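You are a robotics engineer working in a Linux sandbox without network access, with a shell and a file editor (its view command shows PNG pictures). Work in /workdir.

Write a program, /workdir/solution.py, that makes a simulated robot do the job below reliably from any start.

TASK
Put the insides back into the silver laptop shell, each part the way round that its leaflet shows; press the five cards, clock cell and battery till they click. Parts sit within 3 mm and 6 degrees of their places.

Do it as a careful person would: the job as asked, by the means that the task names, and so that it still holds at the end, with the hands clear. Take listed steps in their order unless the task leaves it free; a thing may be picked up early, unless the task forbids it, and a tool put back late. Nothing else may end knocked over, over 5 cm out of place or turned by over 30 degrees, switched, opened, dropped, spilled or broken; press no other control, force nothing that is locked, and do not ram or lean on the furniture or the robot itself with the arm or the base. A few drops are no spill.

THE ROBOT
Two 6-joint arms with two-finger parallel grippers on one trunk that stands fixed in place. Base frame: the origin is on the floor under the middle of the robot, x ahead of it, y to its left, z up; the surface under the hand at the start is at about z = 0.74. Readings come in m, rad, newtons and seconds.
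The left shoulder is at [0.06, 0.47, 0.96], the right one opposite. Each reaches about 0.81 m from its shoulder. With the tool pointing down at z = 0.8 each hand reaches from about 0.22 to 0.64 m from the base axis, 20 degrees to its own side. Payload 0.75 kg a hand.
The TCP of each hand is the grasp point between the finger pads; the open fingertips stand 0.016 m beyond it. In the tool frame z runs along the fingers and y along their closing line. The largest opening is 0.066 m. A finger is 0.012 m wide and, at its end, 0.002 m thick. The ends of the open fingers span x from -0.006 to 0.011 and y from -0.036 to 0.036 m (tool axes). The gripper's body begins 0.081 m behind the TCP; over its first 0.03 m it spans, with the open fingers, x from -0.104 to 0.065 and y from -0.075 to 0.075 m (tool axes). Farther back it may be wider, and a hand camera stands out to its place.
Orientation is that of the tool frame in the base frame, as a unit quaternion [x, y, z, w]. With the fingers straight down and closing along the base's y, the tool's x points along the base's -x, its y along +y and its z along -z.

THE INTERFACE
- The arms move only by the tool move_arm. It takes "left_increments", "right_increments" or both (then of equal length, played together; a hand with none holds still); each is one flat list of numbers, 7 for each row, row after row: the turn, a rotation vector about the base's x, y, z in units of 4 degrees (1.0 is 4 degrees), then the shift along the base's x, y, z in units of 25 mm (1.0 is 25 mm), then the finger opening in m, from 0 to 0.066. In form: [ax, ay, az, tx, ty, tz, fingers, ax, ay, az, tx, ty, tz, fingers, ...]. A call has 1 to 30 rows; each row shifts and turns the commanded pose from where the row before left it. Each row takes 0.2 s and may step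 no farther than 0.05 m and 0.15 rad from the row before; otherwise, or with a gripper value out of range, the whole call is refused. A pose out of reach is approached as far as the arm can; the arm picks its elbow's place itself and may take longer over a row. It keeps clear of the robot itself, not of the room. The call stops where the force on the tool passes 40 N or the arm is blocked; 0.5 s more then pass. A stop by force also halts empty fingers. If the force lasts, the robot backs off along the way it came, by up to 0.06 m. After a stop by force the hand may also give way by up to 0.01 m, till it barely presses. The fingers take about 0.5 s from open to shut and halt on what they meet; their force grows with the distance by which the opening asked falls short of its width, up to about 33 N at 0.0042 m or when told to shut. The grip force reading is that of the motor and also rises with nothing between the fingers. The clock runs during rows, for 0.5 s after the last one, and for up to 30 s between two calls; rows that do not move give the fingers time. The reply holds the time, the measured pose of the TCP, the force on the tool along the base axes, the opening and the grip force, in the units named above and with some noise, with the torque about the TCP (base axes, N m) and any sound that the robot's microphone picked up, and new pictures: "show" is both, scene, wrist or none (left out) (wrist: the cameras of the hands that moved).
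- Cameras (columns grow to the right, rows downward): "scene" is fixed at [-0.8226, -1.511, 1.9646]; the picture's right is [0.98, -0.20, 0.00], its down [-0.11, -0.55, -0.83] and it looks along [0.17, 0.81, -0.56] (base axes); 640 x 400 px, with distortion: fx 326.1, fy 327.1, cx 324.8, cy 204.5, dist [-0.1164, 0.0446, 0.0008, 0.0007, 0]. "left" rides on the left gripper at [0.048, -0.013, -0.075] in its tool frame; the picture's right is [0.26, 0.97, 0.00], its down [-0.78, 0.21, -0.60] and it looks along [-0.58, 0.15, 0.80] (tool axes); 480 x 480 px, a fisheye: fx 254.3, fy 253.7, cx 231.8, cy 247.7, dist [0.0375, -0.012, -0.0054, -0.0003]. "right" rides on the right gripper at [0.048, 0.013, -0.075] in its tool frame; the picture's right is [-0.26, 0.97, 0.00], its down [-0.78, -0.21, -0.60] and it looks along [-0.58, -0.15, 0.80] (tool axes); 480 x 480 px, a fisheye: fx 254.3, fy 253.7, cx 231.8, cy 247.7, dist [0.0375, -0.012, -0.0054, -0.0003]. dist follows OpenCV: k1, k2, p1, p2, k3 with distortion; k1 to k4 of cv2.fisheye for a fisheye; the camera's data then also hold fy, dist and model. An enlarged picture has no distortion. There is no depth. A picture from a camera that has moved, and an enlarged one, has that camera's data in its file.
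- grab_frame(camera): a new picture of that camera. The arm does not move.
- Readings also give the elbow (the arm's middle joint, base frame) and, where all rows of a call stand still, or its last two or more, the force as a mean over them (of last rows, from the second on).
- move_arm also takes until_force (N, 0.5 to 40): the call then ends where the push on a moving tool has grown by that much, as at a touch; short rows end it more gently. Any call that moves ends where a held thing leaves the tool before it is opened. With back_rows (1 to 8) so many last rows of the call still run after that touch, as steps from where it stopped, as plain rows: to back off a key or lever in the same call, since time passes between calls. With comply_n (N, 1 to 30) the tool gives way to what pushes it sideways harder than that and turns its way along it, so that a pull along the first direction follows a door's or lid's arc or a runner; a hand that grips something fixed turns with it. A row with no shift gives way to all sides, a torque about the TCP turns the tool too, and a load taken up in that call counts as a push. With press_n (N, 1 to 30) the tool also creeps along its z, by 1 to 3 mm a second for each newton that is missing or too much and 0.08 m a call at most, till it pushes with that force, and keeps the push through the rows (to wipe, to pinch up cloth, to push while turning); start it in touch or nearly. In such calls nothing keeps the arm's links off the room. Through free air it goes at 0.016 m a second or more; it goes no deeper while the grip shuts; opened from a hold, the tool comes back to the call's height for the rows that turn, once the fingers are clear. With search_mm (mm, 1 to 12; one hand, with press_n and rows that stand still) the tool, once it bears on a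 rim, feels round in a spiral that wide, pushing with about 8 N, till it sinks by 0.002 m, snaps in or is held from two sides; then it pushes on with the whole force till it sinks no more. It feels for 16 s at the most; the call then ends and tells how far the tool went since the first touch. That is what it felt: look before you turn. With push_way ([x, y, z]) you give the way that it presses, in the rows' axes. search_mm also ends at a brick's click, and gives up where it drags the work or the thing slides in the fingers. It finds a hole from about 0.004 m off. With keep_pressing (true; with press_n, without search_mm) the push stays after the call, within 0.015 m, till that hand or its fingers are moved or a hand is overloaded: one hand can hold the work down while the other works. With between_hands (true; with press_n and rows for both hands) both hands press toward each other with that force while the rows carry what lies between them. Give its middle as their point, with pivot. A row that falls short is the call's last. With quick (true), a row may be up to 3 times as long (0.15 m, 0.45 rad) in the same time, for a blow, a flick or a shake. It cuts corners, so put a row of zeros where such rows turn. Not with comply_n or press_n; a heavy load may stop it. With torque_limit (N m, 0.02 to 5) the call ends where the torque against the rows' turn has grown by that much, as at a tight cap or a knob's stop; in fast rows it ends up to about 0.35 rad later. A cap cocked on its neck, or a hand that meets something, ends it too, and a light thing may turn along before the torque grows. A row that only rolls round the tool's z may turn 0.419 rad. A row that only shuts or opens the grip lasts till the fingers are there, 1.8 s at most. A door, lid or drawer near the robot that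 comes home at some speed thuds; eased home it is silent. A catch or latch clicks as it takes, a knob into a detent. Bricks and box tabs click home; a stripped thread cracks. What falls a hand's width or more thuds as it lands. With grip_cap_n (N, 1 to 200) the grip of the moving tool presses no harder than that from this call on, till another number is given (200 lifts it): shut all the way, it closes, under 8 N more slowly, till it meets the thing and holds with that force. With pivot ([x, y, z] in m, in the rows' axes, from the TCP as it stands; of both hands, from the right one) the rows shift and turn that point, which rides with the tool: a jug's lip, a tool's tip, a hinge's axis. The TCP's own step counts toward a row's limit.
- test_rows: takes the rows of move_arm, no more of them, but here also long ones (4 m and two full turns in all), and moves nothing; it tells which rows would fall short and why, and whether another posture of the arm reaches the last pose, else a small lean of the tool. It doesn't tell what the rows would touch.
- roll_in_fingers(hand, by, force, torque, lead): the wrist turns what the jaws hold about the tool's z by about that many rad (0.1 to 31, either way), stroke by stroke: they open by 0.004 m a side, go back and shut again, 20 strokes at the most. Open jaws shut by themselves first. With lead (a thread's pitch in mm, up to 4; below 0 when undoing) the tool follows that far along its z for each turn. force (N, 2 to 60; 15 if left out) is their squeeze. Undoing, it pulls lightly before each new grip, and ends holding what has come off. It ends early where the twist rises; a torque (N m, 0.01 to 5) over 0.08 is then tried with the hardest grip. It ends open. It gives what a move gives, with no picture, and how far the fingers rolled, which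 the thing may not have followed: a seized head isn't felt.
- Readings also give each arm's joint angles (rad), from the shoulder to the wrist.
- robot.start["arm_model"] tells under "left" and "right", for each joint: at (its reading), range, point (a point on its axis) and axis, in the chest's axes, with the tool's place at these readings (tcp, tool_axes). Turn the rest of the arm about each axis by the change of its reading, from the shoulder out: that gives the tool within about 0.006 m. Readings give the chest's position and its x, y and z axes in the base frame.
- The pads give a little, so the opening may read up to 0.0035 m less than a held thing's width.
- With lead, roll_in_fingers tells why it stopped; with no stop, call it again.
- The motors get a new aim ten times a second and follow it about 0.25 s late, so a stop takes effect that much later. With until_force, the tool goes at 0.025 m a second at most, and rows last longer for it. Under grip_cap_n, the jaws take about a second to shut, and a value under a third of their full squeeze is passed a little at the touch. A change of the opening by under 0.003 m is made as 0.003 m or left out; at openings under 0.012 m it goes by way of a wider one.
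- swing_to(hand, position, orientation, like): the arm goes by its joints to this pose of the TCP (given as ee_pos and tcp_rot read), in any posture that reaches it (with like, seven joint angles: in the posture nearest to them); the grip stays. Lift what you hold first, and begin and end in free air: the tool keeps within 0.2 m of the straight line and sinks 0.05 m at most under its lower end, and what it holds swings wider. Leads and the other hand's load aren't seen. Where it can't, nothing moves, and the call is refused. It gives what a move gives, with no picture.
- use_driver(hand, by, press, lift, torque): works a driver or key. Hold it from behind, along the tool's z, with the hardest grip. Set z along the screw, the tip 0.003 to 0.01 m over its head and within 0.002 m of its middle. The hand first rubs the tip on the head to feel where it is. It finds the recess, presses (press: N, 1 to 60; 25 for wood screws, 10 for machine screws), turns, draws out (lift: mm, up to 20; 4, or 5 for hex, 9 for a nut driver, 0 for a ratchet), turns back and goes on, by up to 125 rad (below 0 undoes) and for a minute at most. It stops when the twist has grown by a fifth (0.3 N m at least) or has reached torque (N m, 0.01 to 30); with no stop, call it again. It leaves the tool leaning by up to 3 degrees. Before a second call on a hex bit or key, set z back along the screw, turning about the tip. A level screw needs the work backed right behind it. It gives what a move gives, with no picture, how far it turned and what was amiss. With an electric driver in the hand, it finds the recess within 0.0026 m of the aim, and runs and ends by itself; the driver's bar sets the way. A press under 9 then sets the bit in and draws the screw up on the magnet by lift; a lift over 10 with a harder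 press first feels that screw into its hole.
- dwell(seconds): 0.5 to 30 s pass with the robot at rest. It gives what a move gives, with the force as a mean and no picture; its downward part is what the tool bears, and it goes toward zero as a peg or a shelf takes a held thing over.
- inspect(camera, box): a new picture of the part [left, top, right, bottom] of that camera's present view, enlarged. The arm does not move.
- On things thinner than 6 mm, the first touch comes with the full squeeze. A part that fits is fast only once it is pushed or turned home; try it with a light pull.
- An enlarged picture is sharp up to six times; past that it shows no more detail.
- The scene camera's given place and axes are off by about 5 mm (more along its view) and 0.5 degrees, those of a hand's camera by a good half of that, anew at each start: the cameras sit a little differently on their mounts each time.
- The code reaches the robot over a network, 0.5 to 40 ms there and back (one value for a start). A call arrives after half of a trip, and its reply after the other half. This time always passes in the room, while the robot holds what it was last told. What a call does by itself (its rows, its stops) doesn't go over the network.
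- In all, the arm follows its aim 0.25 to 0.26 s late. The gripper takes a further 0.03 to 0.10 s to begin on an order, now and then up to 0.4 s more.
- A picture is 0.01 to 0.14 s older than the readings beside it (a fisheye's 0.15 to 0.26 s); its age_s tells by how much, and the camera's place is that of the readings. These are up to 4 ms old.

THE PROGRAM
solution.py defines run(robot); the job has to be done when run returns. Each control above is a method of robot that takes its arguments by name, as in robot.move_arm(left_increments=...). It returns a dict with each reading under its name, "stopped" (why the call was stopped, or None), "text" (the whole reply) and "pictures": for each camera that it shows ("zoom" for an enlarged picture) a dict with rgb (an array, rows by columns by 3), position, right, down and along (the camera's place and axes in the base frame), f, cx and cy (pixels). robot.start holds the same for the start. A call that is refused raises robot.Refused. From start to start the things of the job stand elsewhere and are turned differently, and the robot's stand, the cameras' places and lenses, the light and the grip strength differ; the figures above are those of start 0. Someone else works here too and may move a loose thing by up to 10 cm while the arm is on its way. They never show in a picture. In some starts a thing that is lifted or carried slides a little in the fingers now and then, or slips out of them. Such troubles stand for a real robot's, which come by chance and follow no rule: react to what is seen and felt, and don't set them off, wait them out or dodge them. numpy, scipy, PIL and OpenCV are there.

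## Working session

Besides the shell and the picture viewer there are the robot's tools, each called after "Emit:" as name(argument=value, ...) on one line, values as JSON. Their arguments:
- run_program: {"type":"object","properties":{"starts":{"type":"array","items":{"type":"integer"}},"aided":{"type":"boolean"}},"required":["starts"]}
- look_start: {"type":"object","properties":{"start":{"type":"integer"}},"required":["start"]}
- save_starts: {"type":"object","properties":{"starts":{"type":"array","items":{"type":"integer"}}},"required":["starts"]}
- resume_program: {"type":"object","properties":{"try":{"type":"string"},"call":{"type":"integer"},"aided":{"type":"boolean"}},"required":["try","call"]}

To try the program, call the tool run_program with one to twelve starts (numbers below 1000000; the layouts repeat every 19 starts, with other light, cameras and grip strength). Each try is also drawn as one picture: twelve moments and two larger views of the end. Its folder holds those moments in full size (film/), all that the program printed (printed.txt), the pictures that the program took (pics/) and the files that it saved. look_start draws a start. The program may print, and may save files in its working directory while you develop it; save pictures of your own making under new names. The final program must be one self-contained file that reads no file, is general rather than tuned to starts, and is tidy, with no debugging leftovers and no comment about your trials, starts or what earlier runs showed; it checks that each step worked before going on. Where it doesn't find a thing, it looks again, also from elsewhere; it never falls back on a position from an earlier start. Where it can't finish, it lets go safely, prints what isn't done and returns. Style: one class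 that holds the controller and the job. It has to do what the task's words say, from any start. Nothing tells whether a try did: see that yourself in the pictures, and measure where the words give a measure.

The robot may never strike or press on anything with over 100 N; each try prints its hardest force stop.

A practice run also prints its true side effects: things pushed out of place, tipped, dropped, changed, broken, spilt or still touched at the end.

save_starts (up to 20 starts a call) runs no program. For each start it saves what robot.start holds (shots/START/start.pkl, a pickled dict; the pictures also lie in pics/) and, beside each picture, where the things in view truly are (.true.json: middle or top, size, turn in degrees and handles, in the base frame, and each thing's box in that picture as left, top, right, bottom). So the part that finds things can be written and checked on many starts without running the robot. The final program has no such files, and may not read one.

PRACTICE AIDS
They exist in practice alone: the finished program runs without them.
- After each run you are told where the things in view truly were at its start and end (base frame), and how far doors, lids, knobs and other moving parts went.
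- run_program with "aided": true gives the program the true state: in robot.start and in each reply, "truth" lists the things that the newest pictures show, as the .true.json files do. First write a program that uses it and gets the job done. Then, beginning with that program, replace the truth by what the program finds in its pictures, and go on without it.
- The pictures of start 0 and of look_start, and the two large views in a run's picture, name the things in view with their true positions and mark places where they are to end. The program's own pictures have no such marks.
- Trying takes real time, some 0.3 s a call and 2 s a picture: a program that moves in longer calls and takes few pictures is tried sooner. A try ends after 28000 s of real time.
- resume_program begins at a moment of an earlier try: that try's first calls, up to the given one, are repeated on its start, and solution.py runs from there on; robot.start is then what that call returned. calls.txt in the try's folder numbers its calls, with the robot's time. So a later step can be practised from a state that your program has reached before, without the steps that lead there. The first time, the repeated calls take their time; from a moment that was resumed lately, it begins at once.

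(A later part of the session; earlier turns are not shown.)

```bash
cd /workdir; cat src/a_geom.py src/b_models.py
```

```text
from contextlib import suppress
from functools import cache
from heapq import heappop, heappush
from itertools import pairwise, product
from types import SimpleNamespace

import cv2
import numpy as np
from numpy.lib.stride_tricks import sliding_window_view
from scipy.ndimage import gaussian_filter1d
from scipy.optimize import least_squares
from scipy.spatial.transform import Rotation

MM = 1e-3
DEG = np.pi / 180
UP = np.array([0., 0., 1.])


def turn(vector):
    return cv2.Rodrigues(np.asarray(vector, float))[0]


def turn_vector(matrix):
    return Rotation.from_matrix(matrix[:3, :3]).as_rotvec()


def pose(position=(0, 0, 0), rotation=None):
    matrix = np.eye(4)
    matrix[:3, 3] = position
    if rotation is not None:
        matrix[:3, :3] = rotation
    return matrix


def flat(x, y, z, yaw=0.):
    return pose((x, y, z), turn(UP * yaw))


def inverse(matrix):
    return pose(-matrix[:3, 3] @ matrix[:3, :3], matrix[:3, :3].T)


def apply(matrix, points):
    """Points moved by a pose, or by each of many poses."""
    origin = matrix[:3, 3] if matrix.ndim == 2 else matrix[..., None, :3, 3]
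    return np.asarray(points) @ np.swapaxes(matrix[..., :3, :3], -1, -2) + origin


def shifted(matrix, shift):
    return pose(matrix[:3, 3] + shift, matrix[:3, :3])


def nudged(matrix, step):
    """The pose moved by a shift and a turn about its own origin, both in the outer axes."""
    return pose(matrix[:3, 3] + step[:3], turn(step[3:]) @ matrix[:3, :3])


def difference(goal, start):
    return np.r_[goal[:3, 3] - start[:3, 3], turn_vector(goal[:3, :3] @ start[:3, :3].T)]


def yaw_of(matrix):
    return np.arctan2(matrix[1, 0] - matrix[0, 1], matrix[0, 0] + matrix[1, 1])


def wrap(angle):
    return (angle + np.pi) % (2 * np.pi) - np.pi


def norm(vector):
    return np.linalg.norm(vector, axis=-1)


def unit(vector):
    return vector / np.maximum(norm(vector), 1e-12)[..., None]


def tool_axes(heading, lean=0., roll=0.):
    """Tool rotation: fingers down, leaning toward `heading`, closing across it."""
    return turn(UP * heading) @ turn([0, -lean, 0]) @ turn([roll, 0, 0]) @ np.diag([-1., 1., -1.])


# Arm geometry. Joint angles are those of the right arm; the left arm's are mirrored on reading.
HANDS = ('left', 'right')
SHOULDER = {'left': np.array([.06, .47, .96]), 'right': np.array([.06, -.47, .96])}
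MIRROR = {'left': np.array([-1, 1, 1, -1, 1, -1]), 'right': np.ones(6)}
UPPER_ARM, CRANK, FOREARM, HAND = np.hypot(.3, .06), np.arctan2(.06, .3), .3, .1995
LOW = np.array([-1.9, -1.815, CRANK + .23, -2.5, .18, -3.054])
HIGH = np.array([1.9, 1.222, 3.107, 2.5, 2.199, 3.054])
FLANGE = np.array([[0., 0, 1], [0, 1, 0], [-1, 0, 0]])


def forward(hand, q):
    """Tool pose and Jacobian at the joint angles q."""
    waist = turn([0, 0, q[0]])
    elbow = SHOULDER[hand] + UPPER_ARM * waist @ [np.sin(q[1] + CRANK), 0, np.cos(q[1] + CRANK)]
    forearm = waist @ turn([0, q[1] + q[2] - np.pi / 2, 0])
    wrist = elbow + FOREARM * forearm[:, 0]
    palm = forearm @ turn([q[3], 0, 0]) @ turn([0, q[4], 0])
    tcp = wrist + HAND * palm[:, 0]
    axes = np.array([UP, waist[:, 1], waist[:, 1], forearm[:, 0], palm[:, 1], palm[:, 0]])
    points = np.array([SHOULDER[hand], SHOULDER[hand], elbow, wrist, wrist, wrist])
    jacobian = np.vstack([np.cross(axes, tcp - points).T, axes.T])
    return pose(tcp, palm @ turn([q[5], 0, 0]) @ FLANGE), jacobian


def backward(hand, tool, near=None):
    """Joint angles of one or many tool poses, with the wrist bent down (or as at `near`); NaN beyond reach."""
    x, y, z = np.moveaxis(tool[..., :3, 3] - HAND * tool[..., :3, 2] - SHOULDER[hand], -1, 0)
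    bend = (x * x + y * y + z * z - UPPER_ARM ** 2 - FOREARM ** 2) / (2 * UPPER_ARM * FOREARM)
    bend = np.arccos(np.where(np.abs(bend) <= 1, bend, np.nan))
    waist = np.arctan2(y, x)
    upper = np.arctan2(np.hypot(x, y), z) - np.arctan2(FOREARM * np.sin(bend), UPPER_ARM + FOREARM * np.cos(bend))
    along = np.stack([np.sin(upper + bend) * np.cos(waist), np.sin(upper + bend) * np.sin(waist), np.cos(upper + bend)], -1)
    across = np.stack([-np.sin(waist), np.cos(waist), 0 * waist], -1)
    rest = np.stack([along, across, np.cross(along, across)], -2) @ tool[..., :3, :3] @ FLANGE.T
    q = np.stack([waist, upper - CRANK, bend + CRANK, np.arctan2(rest[..., 1, 0], -rest[..., 2, 0]),
                  np.arccos(np.clip(rest[..., 0, 0], -1, 1)), np.arctan2(rest[..., 0, 1], rest[..., 0, 2])], -1)
    if near is not None and abs(wrap(q[3] - near[3])) > np.pi / 2 and q[4] + near[4] < .8:
        q[3:] = wrap(q[3] + np.pi), -q[4], wrap(q[5] + np.pi)
    return q


def leeway(q):
    """How far joint angles stay from their limits and from a stretched elbow or wrist; negative beyond."""
    return np.nan_to_num(np.minimum(q - LOW, HIGH - q).min(-1), nan=-1)


STIFFNESS = np.array([43., 265, 227, 78, 37, 10.4])


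def slack(hand, q):
    """Where the joints' aims lie from their angles: the sag, and half the width of the friction band."""
    tool, jacobian = forward(hand, q)
    lever = np.cross(tool[:3, 2], jacobian[3:].T)[:, 2]
    forearm = np.sin(q[1] + q[2])
    shoulder = 15 * np.sin(q[1] + CRANK) + 12 * forearm + 5 * lever[1]
    sag = -np.array([0, shoulder, 10 * forearm + 3 * lever[2], 0, 4 * lever[4], 0])
    return sag * 1e-3, np.array([3.8, 1.5 + .44 * abs(shoulder), 5, 1.5, 1, 4]) * 1e-3
# What the things look like: upright prisms, in mm, each in its own frame with z = 0 at its underside.
COLOURS = {
    'soot': (27, 27, 26), 'black': (58, 58, 57), 'grey': (127, 125, 123), 'silver': (159, 155, 148), 'steel': (162, 167, 169),
    'metal': (182, 181, 174), 'chrome': (211, 208, 203), 'white': (228, 227, 223), 'cream': (224, 220, 196),
    'brass': (160, 156, 132), 'tan': (125, 110, 95), 'gold': (175, 150, 85), 'yellow': (232, 193, 62), 'copper': (165, 101, 60), 'red': (152, 78, 75),
    'rose': (161, 71, 92), 'pink': (209, 154, 161), 'green': (68, 115, 76), 'blue': (70, 101, 142), 'mat': (82, 115, 142)}


def prism(points, low, high, colour):
    return [SimpleNamespace(outline=np.array(points, float) * MM, low=low * MM, high=high * MM, colour=colour)]


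def box(x, y, length, width, low, high, colour, radius=0):
    angles = (np.arange(4)[:, None] + ([.1, .5, .9] if radius else [.5])).ravel() * np.pi / 2
    rays = np.c_[np.cos(angles), np.sin(angles)]
    return prism((x, y) + np.sign(rays) * (length / 2 - radius, width / 2 - radius) + rays * radius, low, high, colour)


def oval(x, y, length, width, low, high, colour):
    angles = np.arange(24) * np.pi / 12
    return prism(np.c_[x + np.cos(angles) * length / 2, y + np.sin(angles) * width / 2], low, high, colour)


def disc(x, y, diameter, low, high, colour):
    return oval(x, y, diameter, diameter, low, high, colour)


def bar(start, end, width, low, high, colour):
    along = unit(np.subtract(end, start, dtype=float)) * width / 2
    across = np.array([-along[1], along[0]])
    return prism([start - across, end - across, end + across, start + across], low, high, colour)


def pocket(x, y, length, width, arm, thick, low, high, colour):
    """Four corner brackets round an opening."""
    return join(box(x + i * (length + thick - arm) / 2, y + j * (width + thick) / 2, arm + thick, thick, low, high, colour)
                + box(x + i * (length + thick) / 2, y + j * (width - arm) / 2, thick, arm, low, high, colour)
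                for i in SIDES for j in SIDES)


def join(groups):
    return [solid for group in groups for solid in group]


SIDES = (-1, 1)
SHAPES = {
    'shell': (
        box(0, 0, 370, 245, 1, 4, 'silver')
        + box(0, 121.3, 370, 2.4, 4, 15.5, 'steel') + box(-183.8, 0, 2.4, 245, 4, 15.5, 'steel')
        + box(-28, -121.3, 314, 2.4, 4, 15.5, 'steel') + box(165, -121.3, 40, 2.4, 4, 15.5, 'steel')
        + box(183.8, 94.7, 2.4, 55.6, 4, 15.5, 'steel')
        + join(disc(x, y, 8, 4, 7.8, 'black') + disc(x, y, 4.8, 7.8, 7.8, 'gold') for x, y in (
            (-88, 58.8), (-30, 31.8), (43, 58.8), (27, 21.8), (-40.1, -35.2), (27, -66.2), (-40.1, -88.2), (-88, -110.2)))
        + join(disc(x, y, 8, 4, 7.8, 'black') + disc(x, y, 3.4, 7.8, 13, 'gold') for x, y in ((-88, -8.2), (43, -110.2)))
        + join(disc(-105, y, 3.5, 4, 14.7, 'gold') for y in (54.8, 8.8))
        + join(box(i * 162.5, 96.1, 36.8, 38.6, 4, 9.8, 'black') + pocket(i * 122, 96, 25.2, 39.2, 6, 2.1, 4, 9.4, 'black')
               + join(disc(i * 151, 96.1 + j * 12, 3.3, 9.8, 15.5, 'gold') for j in SIDES) for i in SIDES)
        + pocket(0, 94.8, 205.4, 45.3, 10, 2.1, 4, 12.3, 'black') + box(50, 70.1, 25.3, 3.7, 4, 11.8, 'black')
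        + pocket(-143, -66.2, 71.2, 101.2, 10, 2.3, 4, 9.5, 'black') + box(-143, -12.5, 40, 5.8, 4, 10.8, 'black')
        + pocket(92, -92.1, 61.2, 43.2, 6, 2.2, 4, 8.3, 'black')
        + pocket(164, -92.1, 27.2, 43.2, 6, 2.2, 4, 8.3, 'black')
        + pocket(136.6, -108.2, 13.3, 17.3, 3.2, 2, 4, 8.7, 'black')
        + join(box(118.1, 1.9 + j * 64.8, 123.4, 2.3, 4, 11.2, 'black') + box(63, 1.9 + j * 64.8, 14, 2.3, 11.2, 17.5, 'black')
               + box(63, 1.9 + j * 62.5, 14, 7, 17.5, 19, 'metal') for j in SIDES)
        + box(54.2, 1.9, 4.4, 43.7, 4, 13.6, 'black')),
    'board': (
        box(0, -.1, 145, 183, 0, 1.8, 'blue') + box(0, 0, 26, 26, 1.8, 16, 'soot')
        + join(disc(x, y, 9.1, 1.8, 1.8, 'copper') + disc(x, y, 4.6, 1.8, 1.8, 'blue') for x, y in ((-65.5, 17.2), (65.5, -85)))
        + box(-35.5, 57.4, 42.2, 42.2, 1.8, 5.1, 'rose') + pocket(-35.5, 57.4, 36.2, 36.2, 5.2, 2.2, 5.1, 7.2, 'rose')
        + join(disc(-35.5, 57.4 + j * 27, 8, 1.8, 8.2, 'grey') + disc(-35.5, 57.4 + j * 27, 2.8, 8.2, 15, 'grey') for j in SIDES)
        + join(box(x, y, length - 5, width - 5, 1.8, 5.1, 'black') + pocket(x, y, length + .8, width + .8, 3.9, 2.3, 1.8, 7.9, 'cream')
               + box(x - length / 2 - 2.6, y, 4.4, width - 9, 1.8, 5.6, 'white') for x, y, length, width in (
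                   (6.7, 57.4, 22, 42), (49.8, 47.5, 30, 68), (49.8, -40.8, 30, 68), (-41.5, -16.8, 30, 27), (-41.5, -63, 26, 22)))
        + disc(2.7, -63, 25.3, 1.8, 4.5, 'cream') + box(2.7, -63, 3.8, 11.8, 4.5, 4.5, 'gold')
        + join(disc(2.7 + i * 8.3, -63 + j * 8.3, 2.4, 4.5, 7.5, 'cream') for i in SIDES for j in SIDES)
        + join(box(x, y, 6.8, 6.8, 1.8, 5.1, 'grey') for x, y in ((-65.5, 63.5), (-65.5, 51.5), (-65.5, 39.5), (-47.5, 17.3)))),
    'chip': (
        box(0, 0, 34.8, 34.8, 0, 1.4, 'green') + box(0, 0, 12.5, 11, 1.4, 1.6, 'grey') + box(-1, 14, 16, 5, 1.4, 1.4, 'black')
        + box(-4, -15.2, 3, 3, 1.4, 1.4, 'white') + prism([(-16.7, 16.7), (-16.7, 14.2), (-14.2, 16.7)], 1.4, 1.4, 'gold')),
    'memory': (
        box(0, 0, 30, 68, 0, 1.4, 'green') + box(-13.3, 0, 3, 63, 1.4, 1.4, 'gold')
        + join(box(3, j * y, 13.8, 12, 1.4, 2.8, 'black') for y in (8, 24) for j in SIDES) + box(4, 0, 9.1, 34.2, 2.8, 2.8, 'white')),
    'storage': (
        box(0, 0, 22, 42, 0, 1.4, 'black') + box(-9.3, 0, 3, 37, 1.4, 1.4, 'gold')
        + box(2, 0, 14, 36, 1.4, 3, 'black') + box(2, 0, 10.1, 33.1, 3, 3, 'white')),
    'modem': (
        box(0, 0, 26, 22, 0, 1.4, 'red') + box(-11.3, 0, 3, 17, 1.4, 1.4, 'gold')
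        + box(2, 0, 18, 16, 1.4, 3, 'black') + box(2, 0, 14.1, 13.2, 3, 3, 'white')),
    'radio': (
        box(0, 0, 30, 27, 0, 1.4, 'green') + box(-13.3, 0, 3, 22, 1.4, 1.4, 'gold') + box(2, 0, 21.8, 20.8, 1.4, 3, 'chrome')),
    'cell': disc(0, 0, 20, 0, 3.2, 'metal'),
    'blower': (
        box(0, 0, 60, 60, 0, 10, 'black', 5) + disc(-2, 0, 17.3, 10, 10, 'white') + box(-27, 0, 5, 50.4, 10, 10, 'yellow')),
    'reader': (
        box(0, 0, 60, 42, 0, 1.4, 'green') + box(0, -4, 53.8, 32.8, 1.4, 8, 'chrome') + box(12, 16.8, 22, 4.8, 1.4, 4.4, 'cream')
        + join(box(x, -4, 4.8, 13.8, 8, 8, 'black') for x in (-16, 0, 16))),
    'port': (
        box(0, 0, 26, 42, 0, 1.4, 'green') + box(-9, 0, 4, 16, 1.4, 4.2, 'cream')
        + join(box(5, j * 10, 15, 14, 1.4, 8, 'chrome') for j in SIDES)),
    'jack': box(0, 0, 12, 16, 0, 14.4, 'yellow', 1) + box(0, -5, 9, 3.9, 15, 15, 'black'),
    'speaker': box(0, 0, 24, 38, 0, 11.4, 'black', 3.3) + box(0, 0, 9.1, 19.1, 12.3, 12.3, 'chrome', 4.4),
    'hinge': (
        box(0, 0, 34, 38, 0, 2, 'brass', 3) + join(disc(-10, j * 12, 5, 2, 2, 'black') for j in SIDES)
        + box(1.5, 0, 15, 7.8, 9, 9, 'tan') + box(3, 0, 3.8, 11.8, 2, 12.6, 'brass') + box(12, 0, 5.3, 11.3, 6, 51.9, 'steel')),
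    'caddy': (
        box(0, 0, 70, 100, 0, 9, 'black') + box(0, -2, 69, 95.2, 9.4, 9.4, 'chrome') + box(0, 48, 36, 3.2, 9, 9, 'gold')
        + disc(0, 31, 15.7, 9.4, 9.4, 'grey') + disc(0, 31, 12.8, 9.4, 9.4, 'chrome') + box(0, -12, 56, 58, 9.4, 9.4, 'white')),
    'drive': (
        box(1.3, 0, 126, 125.5, 0, 13, 'steel') + box(-63, 0, 2.8, 128, 0, 13.5, 'black') + box(3.4, 0, 62, 46, 13, 13, 'white')),
    'upright caddy': box(-.3, 0, 8.8, 100, 0, 70, 'black') + box(4.4, -2, .6, 95.2, .5, 69.5, 'chrome'),
    'upright drive': box(0, 0, 13, 125.5, 0, 126, 'steel') + box(0, 0, 13.5, 128, 126, 128.7, 'black'),
    'battery': (
        box(0, 0, 204, 44.3, 0, 16, 'black', 4) + box(-24.2, 0, 84.3, 28.2, 18, 18, 'white') + box(50.8, -18, 26, 5.2, 18, 18, 'yellow')),
    'pipe': (
        box(-59, -1, 15, 60, 0, 11.5, 'copper') + box(56, 0, 28, 28, 7.5, 10.5, 'copper') + box(56, 0, 13.7, 66, 10.5, 11.8, 'steel')
        + join(disc(56, j * 27, 4.4, 11.8, 11.8, 'black') for j in SIDES)
        + join(bar(start, end, 7.7, 11.5, 14.2, 'copper') for start, end in pairwise(
            ((-59, -30.4), (-59, 20.8), (-51, 28), (-.6, 28), (9.1, 21.3), (23.1, 4.1), (34, 0), (69, 0))))),
}
FINGER = MM * np.array([(5, .2, 0), (-5, .2, 0), (5, 2, 0), (-5, 2, 0), (-40, 9, -95), (-40, 46, -95), (23, 9, -95), (23, 46, -95)])


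def fingers(tip, gap, margin=0.):
    """The corners of both fingers."""
    grown = (FINGER[:, None] + margin * np.array([(1, 1, 1), (1, -1, 1), (-1, -1, 1), (-1, 1, 1)])).reshape(-1, 3)
    return [apply(tip, (grown + (0, gap / 2, 0)) * (1, side, 1)) for side in SIDES]


def finger_skin():
    """Points on the surface of one finger, close together at its end."""
    rings = []
    for depth in (0, 2, 5, 9, 14, 20, 28, 38, 50, 62, 80):
        across = np.linspace(-5 - .37 * depth, 5 + .19 * depth + 4 * (depth > 40), 7)
        inner, outer = .2 + .1 * depth, 2 + .45 * depth
        rings += [(x, y, -depth) for x in across for y in (inner, outer)] + [(x, (inner + outer) / 2, -depth) for x in across[[0, -1]]]
    return MM * np.array(rings)


SKIN = finger_skin()
BODY = MM * np.array([(x, y, z) for x in np.linspace(-107, 62, 7) for y in np.linspace(-75, 75, 5) for z in (-97, -127)])


def gripper(gap):
    return np.vstack([(SKIN + (0, gap / 2, 0)) * (1, side, 1) for side in SIDES] + [BODY])


def clearance(points, things, most=.012):
    """The least distance, up to `most`, from each set of points to the things."""
    flat_points = points.reshape(-1, 3)
    least = np.full(len(flat_points), most)
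    for thing in things:
        hull = apply(thing.pose, corners(thing.solids))
        near = np.flatnonzero(np.all((flat_points < hull.max(0) + most) & (flat_points > hull.min(0) - (most, most, 1)), 1))
        local = apply(inverse(thing.pose), flat_points[near])
        for solid in thing.solids if len(near) else []:
            close = np.all((local[:, :2] > solid.outline.min(0) - most) & (local[:, :2] < solid.outline.max(0) + most), 1)
            close &= local[:, 2] < solid.high + most
            normals = unit(np.roll(solid.outline, -1, 0) - solid.outline) @ [[0, -1], [1, 0]]
            aside = (local[close, :2] @ normals.T - (solid.outline * normals).sum(1)).max(1)
            least[near[close]] = np.minimum(least[near[close]], np.maximum(aside, local[close, 2] - solid.high))
    return least.reshape(points.shape[:-1]).min(-1)


# The leaflet's steps: each part, what it sits on, and its place there (x, y, z in mm, turn in degrees).
STEPS = (
    ('blower', 'shell', -128, 31.8, 4, 0), ('jack', 'shell', 136.6, -108.2, 4, 0), ('board', 'shell', -22.5, -25.3, 7.8, 0),
    ('chip', 'board', -35.5, 57.4, 5.6, 0), ('pipe', 'board', -91.5, 57.4, -2, 0),
    ('memory', 'board', 49.8, 47.5, 5.1, 0), ('memory', 'board', 49.8, -40.8, 5.1, 0), ('cell', 'board', 2.7, -63, 4.5, 0),
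    ('modem', 'board', -41.5, -63, 5.1, 0), ('radio', 'board', -41.5, -16.8, 5.1, 0), ('storage', 'board', 6.7, 57.4, 5.1, 0),
    ('port', 'shell', 164, -92.1, 4, 0), ('reader', 'shell', 92, -92.1, 4, 0),
    ('caddy', 'shell', -143, -66.2, 4, 0), ('drive', 'shell', 120.7, 1.9, 4, 180),
    ('speaker', 'shell', -122, 96, 4, 0), ('speaker', 'shell', 122, 96, 4, 0), ('battery', 'shell', 0, 94.8, 4, 0),
    ('hinge', 'shell', -161, 96.1, 9.8, 180), ('hinge', 'shell', 161, 96.1, 9.8, 0))
CARDS = ('memory', 'storage', 'modem', 'radio')
THIN = (*CARDS, 'chip', 'cell')
CLICKING = (*CARDS, 'cell', 'battery')
UNDER = {**dict.fromkeys(THIN, ['board']), 'pipe': ['blower', 'chip']}
EQUAL_TURNS = {'speaker': (0, 180), 'cell': range(0, 360, 15)}
PEDESTAL = .0135

# The two hinges differ only in the mottling of their plates: this is the right one's less the left one's, along one side, 2 mm a cell.
MOTTLING = np.array([[int(digit) - 4 for digit in row] for row in (
    '344344346434445', '223344357643456', '654465324653335', '555564113653213', '235455125564334')])

# Where to pinch each part: x, y, the closing line's direction, the width there, the fingertips' height, and a cost.
PINCHES = {
    'blower': [(0, y, 0, 60, 3, abs(y) / 20) for y in (-10, 0, 10)] + [(x, 0, 90, 60, 3, abs(x) / 20) for x in (-10, 0, 10)],
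    'jack': [(0, 0, 0, 12, 6.5, 0), (0, 0, 90, 16, 6.5, .2)],
    'board': [(0, 0, 0, 26, 5, 0), (0, 0, 90, 26, 5, 0)],
    'chip': [(0, 0, 0, 34.8, -.3, 0), (0, 0, 90, 34.8, -.3, .2)],
    'pipe': [(-20, 28, 90, 7.7, 9.5, .2), (-10, 28, 90, 7.7, 9.5, 0), (16, 12.7, 39, 7.7, 9.5, .3)],
    'memory': [(0, y, 0, 30, -.3, abs(y) / 20) for y in (-12, 0, 12)],
    'storage': [(0, 0, 0, 22, -.3, .6), (0, 0, 90, 42, -.3, 0)],
    'modem': [(0, 0, 0, 26, -.3, .6), (0, 0, 90, 22, -.3, 0)],
    'radio': [(0, 0, 0, 30, -.3, .6), (0, 0, 90, 27, -.3, 0)],
    'cell': [(0, 0, direction, 20, .3, 0) for direction in range(0, 180, 30)],
    'port': [(5, 0, 90, 34, 2.5, 0), (5, -10, 0, 15, 4.6, .8), (5, 10, 0, 15, 4.6, .8)],
    'reader': [(0, -4, 0, 53.8, 2.5, .2), (-8, -4, 90, 32.8, 2.5, 0)],
    'speaker': [(0, 0, 0, 24, 4, 0), (0, 0, 90, 38, 6, .1), (0, 0, 0, 24, 6, .2)],
    'battery': [(x, 0, 90, 44, z, abs(x) / 20 + (z < 7)) for x in (-20, -10, 0, 10, 20) for z in (2, 9.5)],
    'hinge': [(12, 0, 0, 6, 25, 0), (12, 0, 90, 12, 25, .2)],
    'upright caddy': [(0, 0, 0, 9.4, 48, 0)],
    'upright drive': [(0, 0, 0, 13, 104, 0)],
}
TOWING = {'battery': [(x, 0, 90, 44, 9.5, .5) for x in (-90, -70, -45, 45, 70, 90)]}

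# The squeeze in N, the height of what guides a part into its place, and how far above its place it may be let go.
HANDLING = {kind: SimpleNamespace(squeeze=squeeze, rim=rim * MM, drop=drop * MM) for kinds, squeeze, rim, drop in (
    (CARDS, 6, 2.8, 1.6), (['chip'], 6, 1.8, 1.2), (['cell'], 6, 3, 1.3), (['blower'], 20, 10.7, 0), (['board'], 200, 5.2, 0),
    (['pipe'], 20, 6, 0), (['jack', 'port', 'reader'], 15, 4.7, 0), (['speaker', 'hinge'], 15, 5.7, 0),
    (['battery'], 200, 8.3, 4.5), (['upright caddy'], 200, 5.5, 0), (['upright drive'], 200, 7.2, 0)) for kind in kinds}


def footprint(solids, spacing=.008):
    """Points all over the underside of a shape's hull."""
    hull = cv2.convexHull(np.float32(corners(solids)[:, :2]))
    rim = [np.linspace(a, b, int(norm(b - a) / spacing * 2) + 1, endpoint=False) for a, b in pairwise([*hull[:, 0], hull[0, 0]])]
    inner = [(x, y) for x in np.arange(-.12, .12, spacing) for y in np.arange(-.12, .12, spacing)
             if cv2.pointPolygonTest(hull, (x, y), False) > 0]
    return np.pad(np.vstack([*rim, inner]), ((0, 0), (0, 1)))


def ways(kind, tips, widths, costs, rough=False):
    """Grips in a part's own frame: fingertip poses, widths, costs and the points of the just opened gripper."""
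    points = [apply(tip, gripper(width + 3 * MM)) + UP * HANDLING[kind].drop for tip, width in zip(tips, widths)]
    return SimpleNamespace(tips=np.array(tips), widths=np.array(widths), costs=np.array(costs), points=np.array(points),
                           rough=np.full(len(tips), rough))


@cache
def grips(kind, rough=False):
    """All ways to pinch a part. Rough ones may be askew to its sides, too flat for the camera or, to tow it, far off its middle."""
    found, pinches, askew = [], PINCHES[kind] + TOWING.get(kind, []) * rough, (-30, -15, 0, 15, 30) if rough else (0,)
    pad = MM * np.array([(x, 0, -depth) for x in np.linspace(-5, 5, 21) for depth in np.arange(0, 3, .5)])
    for (x, y, direction, width, height, cost), skew, side, lean in product(pinches, askew, SIDES, range(-36, 55 if rough else 37, 6)):
        top = max(solid.high for solid in SHAPES[kind] if cv2.pointPolygonTest(np.float32(solid.outline), (x * MM, y * MM), True) > -.004)
        axes = tool_axes((direction + skew + 90 * side) * DEG, lean * DEG)
        points = pad @ axes.T
        z = height * MM - points[:, 2].min()
        middle = points[points[:, 2] + z < top].mean(0)
        width = width / np.cos(skew * DEG) + 14 * abs(np.tan(skew * DEG))
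        found.append((pose((x * MM - middle[0], y * MM - middle[1], z), axes), width * MM, cost + (lean / 50) ** 2 + abs(skew) / 10))
    room = clearance(ways(kind, *zip(*found)).points, [SimpleNamespace(solids=SHAPES[kind], pose=np.eye(4))])
    return ways(kind, *zip(*(way for way, free in zip(found, room) if free > .3 * MM and way[1] < .062)), rough)


# The caddy and the drive are wider than the fingers open. Each is pushed till its foot, its +x end, meets the shell, is tipped up
# there, taken by its faces, set on its foot at a slant some way short of its place, lowered, and nudged home.
PLATES = {'caddy': MM * np.array([70, 100, 9.4]), 'drive': MM * np.array([128.7, 127, 13.2])}
SHORT = {'caddy': .0065, 'drive': .026}
SLANT = 45 * DEG
GYRATION = .6


def tipped(kind, angle):
    """A plate tipped up about the lower edge of its foot."""
    foot = flat(PLATES[kind][0] / 2, 0, 0)
    return foot @ pose(rotation=turn([0, angle, 0])) @ inverse(foot)


def upright(kind):
    """The frame of a plate's upright shape in its own."""
    return pose(PLATES[kind] * (.5, 0, .5), turn([0, -np.pi / 2, 0]))


def halves(kind, side):
    """Half a plate's length and width when it is pushed toward one of its four sides, and the opening to push it with."""
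    length, width = PLATES[kind][side % 2] / 2, PLATES[kind][1 - side % 2] / 2
    return length, width, np.minimum(2 * width - .018, .066)


@cache
def pushers(kind, heights, shut):
    """Poses of fingertips that push along x on a plate's edge at x = 0, some mm above its underside, and their costs.
    Open fingers push side by side, shut ones with the back of one of them."""
    tips, costs, ridges = [], [], np.linspace(FINGER[[2, 3]], FINGER[[7, 5]], 200).reshape(-1, 3)
    for height, heading, lean in product(heights, np.radians((90, -90) if shut else (0, 180)), range(-24, 49, 12)):
        axes = tool_axes(heading, lean * DEG)
        points = np.vstack([ridges, ridges * (1, -1, 1)]) @ axes.T
        z = height * MM - points[:, 2].min()
        points = points[points[:, 2] + z < PLATES[kind][2]]
        tips.append(pose((-points[:, 0].max(), -points[:, 1].mean(), z), axes))
        costs.append(((lean - 12 * np.cos(heading)) / 30) ** 2 + (height - heights[0]) / 2)
    return np.array(tips), np.array(costs)


def lever_point(kind, angle, height):
    """Where a point on a plate's rear end gets to when the plate is tipped up with its foot against a stop."""
    length, _, thickness = PLATES[kind]
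    return apply(tipped(kind, angle), (-length / 2, 0, height)) - (thickness * np.sin(angle), 0, 0)


@cache
def levers(kind, step):
    """Ways for the open fingers to tip a plate up by the pad of one of them, the tool rolling along for part of the way."""
    paths, costs = [], []
    for side, lean, follow in product(SIDES, (0, 15, 30, -15), (50, 40, 30)):
        paths.append([])
        for angle in np.radians(np.arange(0, 91, step)):
            axes = turn([0, min(angle, follow * DEG) - 14 * DEG, 0]) @ tool_axes(side * np.pi / 2, lean * DEG)
            point = lever_point(kind, angle, .003 + .005 * abs(np.sin(lean * DEG)))
            paths[-1].append(pose(point - side * axes[:, 1] * .033, axes))
        costs.append(abs(lean) / 20 + (50 - follow) / 10)
    return np.array(paths), np.array(costs)


def twist(starts, ends):
    """The steady motion between places (x + i y, yaw) in the plane: the way in the mover's own axes, and the turn."""
    angle = wrap((ends - starts)[..., 1].real)
    return (ends - starts)[..., 0] * np.exp(-1j * (starts[..., 1] + angle / 2)) / np.sinc(angle / 2 / np.pi), angle


def glide(start, way, angle, shares):
    """The positions and headings, as complex numbers, at shares of a steady motion."""
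    way, angle = way[..., None] * shares, angle[..., None] * shares
    return start[0] + way * np.exp(1j * (start[1] + angle / 2)) * np.sinc(angle / 2 / np.pi), np.exp(1j * (start[1] + angle))


def level_poses(positions, headings, z):
    matrices = np.tile(flat(0, 0, z), (len(positions), 1, 1))
    for column, values in ((0, headings), (1, 1j * headings), (3, positions)):
        matrices[:, 0, column], matrices[:, 1, column] = values.real, values.imag
    return matrices


def thrust(kind, way, angle):
    """How to push a plate through steady motions: toward which side, where across it, and how near that comes to slipping."""
    side = np.rint(np.angle(way) / np.pi * 2).astype(int) % 4
    way = way / 1j ** side + 1e-9
    length, width, gap = halves(kind, side)
    across = -(GYRATION * (length ** 2 + width ** 2) * angle + length * way.imag) / way.real
    play = width - gap / 2 - .007
    return side, np.clip(across, -play, play), np.maximum(np.abs(way.imag / way.real) / .5, np.abs(across) / (width - .012))
```

```bash
cd /workdir; cat src/c_vision.py
```

```text
# Seeing. A view is an undistorted picture with its camera's pose; its fourth channel tells what is not hidden.

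def project(view, points):
    local = apply(inverse(view.camera), points)
    return local[..., :2] / np.maximum(local[..., 2:], 1e-4) * view.focal + view.centre


def sample(image, pixels):
    pixels = np.clip(pixels, -9, 9999).astype(np.float32)
    return cv2.remap(image, pixels[..., 0], pixels[..., 1], cv2.INTER_LINEAR)


def tones(rgb):
    return np.log(np.asarray(rgb, np.float32) + 14)


def level(solid, z):
    return np.c_[solid.outline, np.full(len(solid.outline), z)]


def corners(solids):
    return np.vstack([level(solid, z) for solid in solids for z in (solid.low, solid.high)])


def daylight(image, before):
    """How far the tones of the mat lie from its own colour; `before` where too little of it shows."""
    red, green, blue = np.moveaxis(image[::3, ::3, :3], 2, 0)
    mat = (blue - red > .25) & (green - red > .12) & (green > 4.3)
    return np.median(image[::3, ::3, :3][mat], 0) - tones(COLOURS['mat']) if mat.mean() > .15 else before


def make_view(picture, camera, light):
    image = np.dstack([tones(picture['rgb']), np.ones(picture['rgb'].shape[:2], np.float32)])
    return SimpleNamespace(image=image, camera=camera, focal=picture['f'], centre=np.array([picture['cx'], picture['cy']]),
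                           light=daylight(image, light))


def hide(view, bodies):
    """The view with convex bodies, given by their corners, marked as hiding what lies behind them."""
    mask = np.ones(view.image.shape[:2], np.uint8)
    for body in bodies:
        depth = apply(inverse(view.camera), body)[:, 2:] - .015
        ahead = depth[:, 0] > 0
        if ahead.any():
            cuts = body[ahead, None] + (body[~ahead] - body[ahead, None]) * depth[ahead, None] / (depth[ahead, None] - depth[~ahead])
            outline = project(view, np.vstack([body[ahead], cuts.reshape(-1, 3)]))
            cv2.fillConvexPoly(mask, cv2.convexHull(np.int32(np.clip(outline, -3e4, 3e4))), 0)
    image = view.image.copy()
    image[..., 3] *= mask
    return SimpleNamespace(**{**vars(view), 'image': image})


def cast(eye, points):
    """Where the rays from the eye through the points meet the plane z = 0."""
    return eye[:2] + (points[..., :2] - eye[:2]) * eye[2] / np.maximum(eye[2] - points[..., 2:], 1e-3)


def paint(solids, eye, origin, size, step):
    """The face seen at each cell of the plane z = 0: 2 i + 1 on top of solid i, 2 i + 2 on its side, else 0."""
    faces = np.zeros(np.ceil(size[::-1] / step).astype(int) + 1, np.int16)
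    levels = sorted({z for solid in solids for z in (solid.low, solid.high)})

    def fill(points, face):
        outline = np.rint((cast(eye, points) - origin) / step * 8).astype(np.int32)
        cv2.fillConvexPoly(faces, cv2.convexHull(outline), face, shift=3)

    for below, above in zip(levels[:1] + levels, levels):
        for index, solid in enumerate(solids):
            if solid.low <= below < above <= solid.high:
                fill(np.vstack([level(solid, below), level(solid, above)]), 2 * index + 2)
        for index, solid in enumerate(solids):
            if solid.high == above:
                fill(level(solid, above), 2 * index + 1)
    return faces


def edges(solids):
    """Start, end and solid of all level edges, and whether each is an upper one."""
    rings = [(index, level(solid, z), z == solid.high) for index, solid in enumerate(solids) for z in dict.fromkeys((solid.high, solid.low))]
    return (np.vstack([ring for _, ring, _ in rings]), np.vstack([np.roll(ring, -1, 0) for _, ring, _ in rings]),
            np.concatenate([[index] * len(ring) for index, ring, _ in rings]),
            np.concatenate([[upper] * len(ring) for _, ring, upper in rings]))


PROFILE = 4


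def match_edges(solids, place, view, step, reach):
    """For points on the visible edges: how well the picture agrees at each shift across the edge, in steps."""
    start, end, owner, upper = edges(solids)
    length = norm(end - start)
    ends = np.cumsum(length)
    at = np.arange(step, ends[-1], np.clip(ends[-1] / 1200, 2 * step, 7 * step))
    edge = np.searchsorted(ends, at)
    share = 1 - (ends[edge] - at) / length[edge]
    points = start[edge] + (end - start)[edge] * share[:, None]
    normals = np.cross(unit(end - start), UP)[edge]
    eye = apply(inverse(place), view.camera[:3, 3])
    keep = sample(view.image[..., 3], project(view, apply(place, points))[None])[0] > .99
    keep &= (upper[edge] | (((eye - points) * normals).sum(1) > 0)) & (norm(eye - points) < 2.5 * (eye[2] - points[:, 2]))
    if keep.sum() < 8:
        return None
    edge, share, points, normals = edge[keep], share[keep], points[keep], normals[keep]
    spots = cast(eye, points)
    origin = spots.min(0) - (PROFILE + 3) * step
    faces = paint(solids, eye, origin, np.ptp(spots, axis=0) + (2 * PROFILE + 6) * step, step / 3)
    fine = np.arange(-3 * PROFILE - 3, 3 * PROFILE + 4)
    cells = np.rint((spots - origin)[:, None] * 3 / step + fine[:, None] * normals[:, None, :2]).astype(int)
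    faces = faces[cells[..., 1], cells[..., 0]]
    keep = (faces[:, 3 * PROFILE + 1] - 1) // 2 == owner[edge]
    if keep.sum() < 8:
        return None
    edge, share, points, normals, spots, faces = (values[keep] for values in (edge, share, points, normals, spots, faces))

    pixel = np.median(norm(eye - points)) / view.focal
    image = cv2.GaussianBlur(view.image, (0, 0), max(.5, .7 * step / pixel))
    shifts = np.arange(-reach - PROFILE, reach + PROFILE + 1)
    line = np.c_[spots, np.zeros(len(spots))][:, None] + shifts[:, None] * normals[:, None] * step
    real = np.mean([sample(image, project(view, apply(place, line + np.cross(normals, UP)[:, None] * step * side)))
                    for side in (-1, 0, 1)], 0)
    palette = tones([(0, 0, 0)] + [np.multiply(COLOURS[solid.colour], shade) for solid in solids for shade in (1, .45)])
    drawn = palette[faces]
    tops = faces[:, 3:-3:3] % 2 == 1
    drawn += np.median((real[:, reach:-reach, :3] - drawn[:, 3:-3:3])[tops], 0) if tops.any() else 0
    mirrors = np.array([False] + [solid.colour == 'metal' for solid in solids for _ in SIDES])[faces]
    sheen = palette[faces] + (np.median(real[:, :reach + 2, :3].mean(2), 1)[:, None] - palette[faces].mean(2))[..., None]
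    drawn = np.where(mirrors[..., None], sheen, drawn)
    drawn = np.where(((faces == 0) | mirrors & (faces % 2 == 0))[..., None], real[:, -3:, :3].mean(1)[:, None], drawn)
    drawn = gaussian_filter1d(drawn, 2.6, axis=1)[:, 3:-3:3]

    taper = np.hanning(2 * PROFILE + 2)[1:-1]
    expected = np.diff(drawn, axis=1)
    found = sliding_window_view(np.diff(real[..., :3], axis=1), 2 * PROFILE, axis=1)
    contrast = np.einsum('ntc,ntc,t->n', expected, expected, taper)[:, None]
    energy = np.einsum('nkct,nkct,t->nk', found, found, taper)
    scores = np.einsum('ntc,nkct,t->nk', expected, found, taper) / np.sqrt((contrast + 1e-6) * (energy + .03 * contrast + 4e-4))
    clear = sliding_window_view(real[..., 3], 2 * PROFILE + 1, axis=1)[..., 1:-1].min(2) > .95
    keep = clear[:, reach] & (contrast[:, 0] > np.where(mirrors.any(1), .003, .012))
    depth = eye[2] - points[:, 2:]
    pull = (normals + UP * ((points - eye) * normals).sum(1)[:, None] / depth) * eye[2] / depth / step
    return SimpleNamespace(scores=(scores * clear)[keep], rows=np.c_[pull, np.cross(points, pull)][keep], owner=owner[edge][keep],
                           edge=edge[keep], share=share[keep], points=points[keep]) if keep.sum() >= 8 else None


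def pick_peaks(scores, expected, spread):
    """The best shift near the expected one in each row of scores, and its score."""
    reach, rows = scores.shape[1] // 2, np.arange(len(scores))
    before, middle, after = scores[:, :-2], scores[:, 1:-1], scores[:, 2:]
    shifts = np.arange(1 - reach, reach) + np.clip((after - before) / np.maximum(4 * middle - 2 * before - 2 * after, 1e-6), -.5, .5)
    peaks = np.where((middle >= before) & (middle > after), np.maximum(middle, 0), 0)
    best = np.argmax(peaks ** 3 / (1 + ((shifts - expected[:, None]) / spread) ** 2), 1)
    return shifts[rows, best], peaks[rows, best]


def best_slide(scores, rows, doubt):
    """The shift and turn in the plane, out of a lattice of them, that brings the most edges into agreement."""
    reach = scores.shape[1] // 2
    span = np.minimum(reach / np.maximum(np.percentile(np.abs(rows), 90, axis=0), 1e-9), 2.5 * doubt)
    lattice = np.mgrid[-1:1:13j, -1:1:13j, 0:1, 0:1, 0:1, -1:1:9j].reshape(6, -1).T * span
    shifts = np.clip(np.rint(lattice @ rows.T).astype(int), -reach - 1, reach + 1)
    gains = np.pad(np.maximum(scores, 0) ** 3, ((0, 0), (1, 1)))
    return lattice[np.argmax(gains[np.arange(len(rows)), shifts + reach + 1].sum(1) - np.square(lattice / doubt).sum(1) / 2)]


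def fit(solids, guess, views, doubt, error=4 * MM):
    """Fits a shape's pose to its edges in the views. `doubt` is the guess's spread along and about its own axes."""
    finest = max(.2 * MM, min(1.25 * apply(inverse(guess), view.camera[:3, 3])[2] / view.focal for view in views))
    coarsest = max(error / 8, finest)
    steps = np.geomspace(coarsest, finest, int(np.log(coarsest / finest) / np.log(2.2) + 1.9))
    place, prior = guess, np.diag(1 / np.square(doubt))
    for stage, step in enumerate([coarsest, *steps[1:], finest]):
        matches = [match for view in views for match in [match_edges(solids, place, view, step, 6 if stage else 10)] if match]
        if not matches:
            return SimpleNamespace(pose=guess, quality=0, count=0, information=np.zeros((6, 6)))
        scores, rows, owner = (np.concatenate([getattr(match, key) for match in matches]) for key in ('scores', 'rows', 'owner'))
        back = difference(inverse(place) @ guess, np.eye(4))
        change = np.zeros(6) if stage else best_slide(scores, rows, np.array(doubt))
        for spread in (3, 3, 2, 2, 1.5, 1, .8, .8):
            shifts, peaks = pick_peaks(scores, rows @ change, spread)
            weights = np.clip(2 * peaks - .7, 0, 1) / (1 + ((shifts - rows @ change) / spread) ** 2) ** 2 / (2 + len(rows) / 100)
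            information = rows.T * weights @ rows
            change = np.linalg.solve(information + prior, rows.T * weights @ shifts + prior @ back)
        place = place @ nudged(np.eye(4), change)
    agrees = (peaks > .55) & (np.abs(shifts - rows @ change) < 1.8)
    weights = 1 / np.sqrt(np.bincount(owner)[owner] + 4)
    return SimpleNamespace(pose=place, quality=agrees @ weights / weights.sum(), count=agrees.sum(), information=information)


def refit(solids, guess, views, doubt, error=4 * MM):
    """A fit that, as long as it comes out poor, is begun anew from beside the guess."""
    best = fit(solids, guess, views, doubt, error)
    score = 1.2 * best.quality * best.count
    for x, y in ((1, 0), (-1, 0), (0, 1), (0, -1)):
        if best.quality < .75:
            again = fit(solids, guess @ flat(.7 * error * x, .7 * error * y, 0), views, doubt, error / 2)
            if again.quality * again.count > score:
                best, score = again, again.quality * again.count
    return best


def doubts(kind, shift, height, tilt, yaw):
    """The spread of a guess. The round cell shows no turn, and a plate on edge shows little of its height and tilt."""
    if 'upright' in kind:
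        shift, height, tilt = shift + .002, height / 5, tilt / 5
    return [shift, shift, height, tilt, tilt, .001 if kind == 'cell' else yaw]


def handedness(view, place):
    """How much more a hinge looks like the right one than like the left one, in standard deviations."""
    x, y = MM * np.array(np.meshgrid(np.arange(-15, 16), np.arange(-17, 18)))
    image = hide(view, [apply(place, corners([solid])) for solid in SHAPES['hinge'][1:]]).image
    image = cv2.GaussianBlur(image, (0, 0), .4 * MM * view.focal / norm(view.camera[:3, 3] - place[:3, 3]))
    image = sample(image, project(view, apply(place, np.dstack([x, y, 0 * x + .002]))))
    seen = cv2.erode(np.float32(image[..., 3] > .99), np.ones((3, 3)))
    fine, coarse = (cv2.GaussianBlur(image[..., 1] * seen, (0, 0), size) / (cv2.GaussianBlur(seen, (0, 0), size) + 1e-6)
                    for size in (.7, 2.5))
    pattern = np.vstack([-MOTTLING[::-1, ::-1], np.zeros((7, 15)), MOTTLING]) * seen[1::2, 1::2]
    return (np.tanh((fine - coarse) / .015)[1::2, 1::2] * pattern).sum() / (np.linalg.norm(pattern) + 1e-6)


SHINY = ('silver', 'steel', 'metal', 'chrome', 'brass', 'black', 'soot')
HUES = np.float32([[1 / 3, 1, 0], [1 / 3, -1, -1], [1 / 3, 0, 1]])


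def survey(view, centre, half, step):
    """The view on a level square round a point: how much each cell is like each colour, the light taken from the mat."""
    line = np.arange(-half, half, step)
    image = cv2.GaussianBlur(view.image, (0, 0), max(.3, .4 * step * view.focal / norm(view.camera[:3, 3] - centre)))
    image = sample(image, project(view, centre + np.dstack([*np.meshgrid(line, line), np.zeros((len(line), len(line)))])))
    seen = image[..., 3] > .99
    features = (image[..., :3] - view.light) @ HUES
    likeness = {}
    for name, colour in COLOURS.items():
        hue = tones(colour) @ HUES
        apart = (features - hue) / np.float32([.3 if name in SHINY else .22, *(.06 + .12 * norm(hue[1:])) * np.array([1, 1.3])])
        likeness[name] = seen / (1 + np.square(apart).sum(2) / 5) ** 2
    likeness[''] = np.maximum(likeness['mat'], likeness['pink'])
    return SimpleNamespace(likeness=likeness, seen=seen, origin=centre - (half, half, 0), step=step)


@cache
def stencils(kind, step):
    """For each turn of a shape and each of its colours: plus where the colour should be, minus round about."""
    solids = SHAPES[kind]
    radius = norm(corners(solids)[:, :2]).max()
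    cells = 2 * int(radius / step + 4.5) + 1
    middle = (4 * cells - 1) / 2
    faces = paint(solids, UP * 99, np.full(2, -middle * step / 4), np.full(2, cells * step), step / 4)[:4 * cells, :4 * cells]
    names = np.array([''] + [solid.colour for solid in solids for _ in SIDES])[faces]
    around = cv2.dilate(np.uint8(faces > 0), np.ones((25, 25))) > 0
    areas = {name: around & (names == name) for name in sorted(set(names.flat)) if (names == name).sum() > 16 * 14}
    shares = np.sqrt([area.sum() for area in areas.values()])
    weights = np.dstack([area / area.sum() - .7 * (around & ~area) / (around & ~area).sum() for area in areas.values()])
    weights = 16 * weights.astype(np.float32)
    yaws = np.linspace(0, 360, 4 * int(radius / step * .7 + 1), endpoint=False) if kind != 'cell' else [0.]
    turned = [cv2.warpAffine(weights, cv2.getRotationMatrix2D((middle, middle), -yaw, 1), weights.shape[:2]) for yaw in yaws]
    turned = [cv2.split(cv2.resize(stencil, (cells, cells), interpolation=cv2.INTER_AREA)) for stencil in turned]
    return list(areas), shares / shares.sum(), np.radians(yaws), turned


def search(kind, plan, count=2):
    """The places in a survey that look most like a kind of thing, as (score, x, y, yaw)."""
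    radius = norm(corners(SHAPES[kind])[:, :2]).max()
    shrink = max(1, int(np.sqrt(radius * .7 * MM) / 2.2 / plan.step + .5))
    step = plan.step * shrink
    names, shares, yaws, turned = stencils(kind, round(step, 5))
    size = len(plan.likeness['']) // shrink
    layers = [np.pad(cv2.resize(plan.likeness[name][:size * shrink, :size * shrink], (size, size), interpolation=cv2.INTER_AREA),
                     len(turned[0][0]) // 2) for name in names]
    scores = np.array([sum(share * np.log(.08 + np.maximum(cv2.matchTemplate(layer, stencil, cv2.TM_CCORR), 0))
                           for layer, stencil, share in zip(layers, stencil_set, shares)) for stencil_set in turned])
    best, found = np.exp(scores.max(0)), []
    for _ in range(count):
        row, column = np.unravel_index(best.argmax(), best.shape)
        found.append((best[row, column], *(plan.origin[:2] + np.array([column, row]) * step + (step - plan.step) / 2),
                      yaws[scores[:, row, column].argmax()]))
        cv2.circle(best, (int(column), int(row)), int(radius / step * .7), -1, -1)
    return found
```

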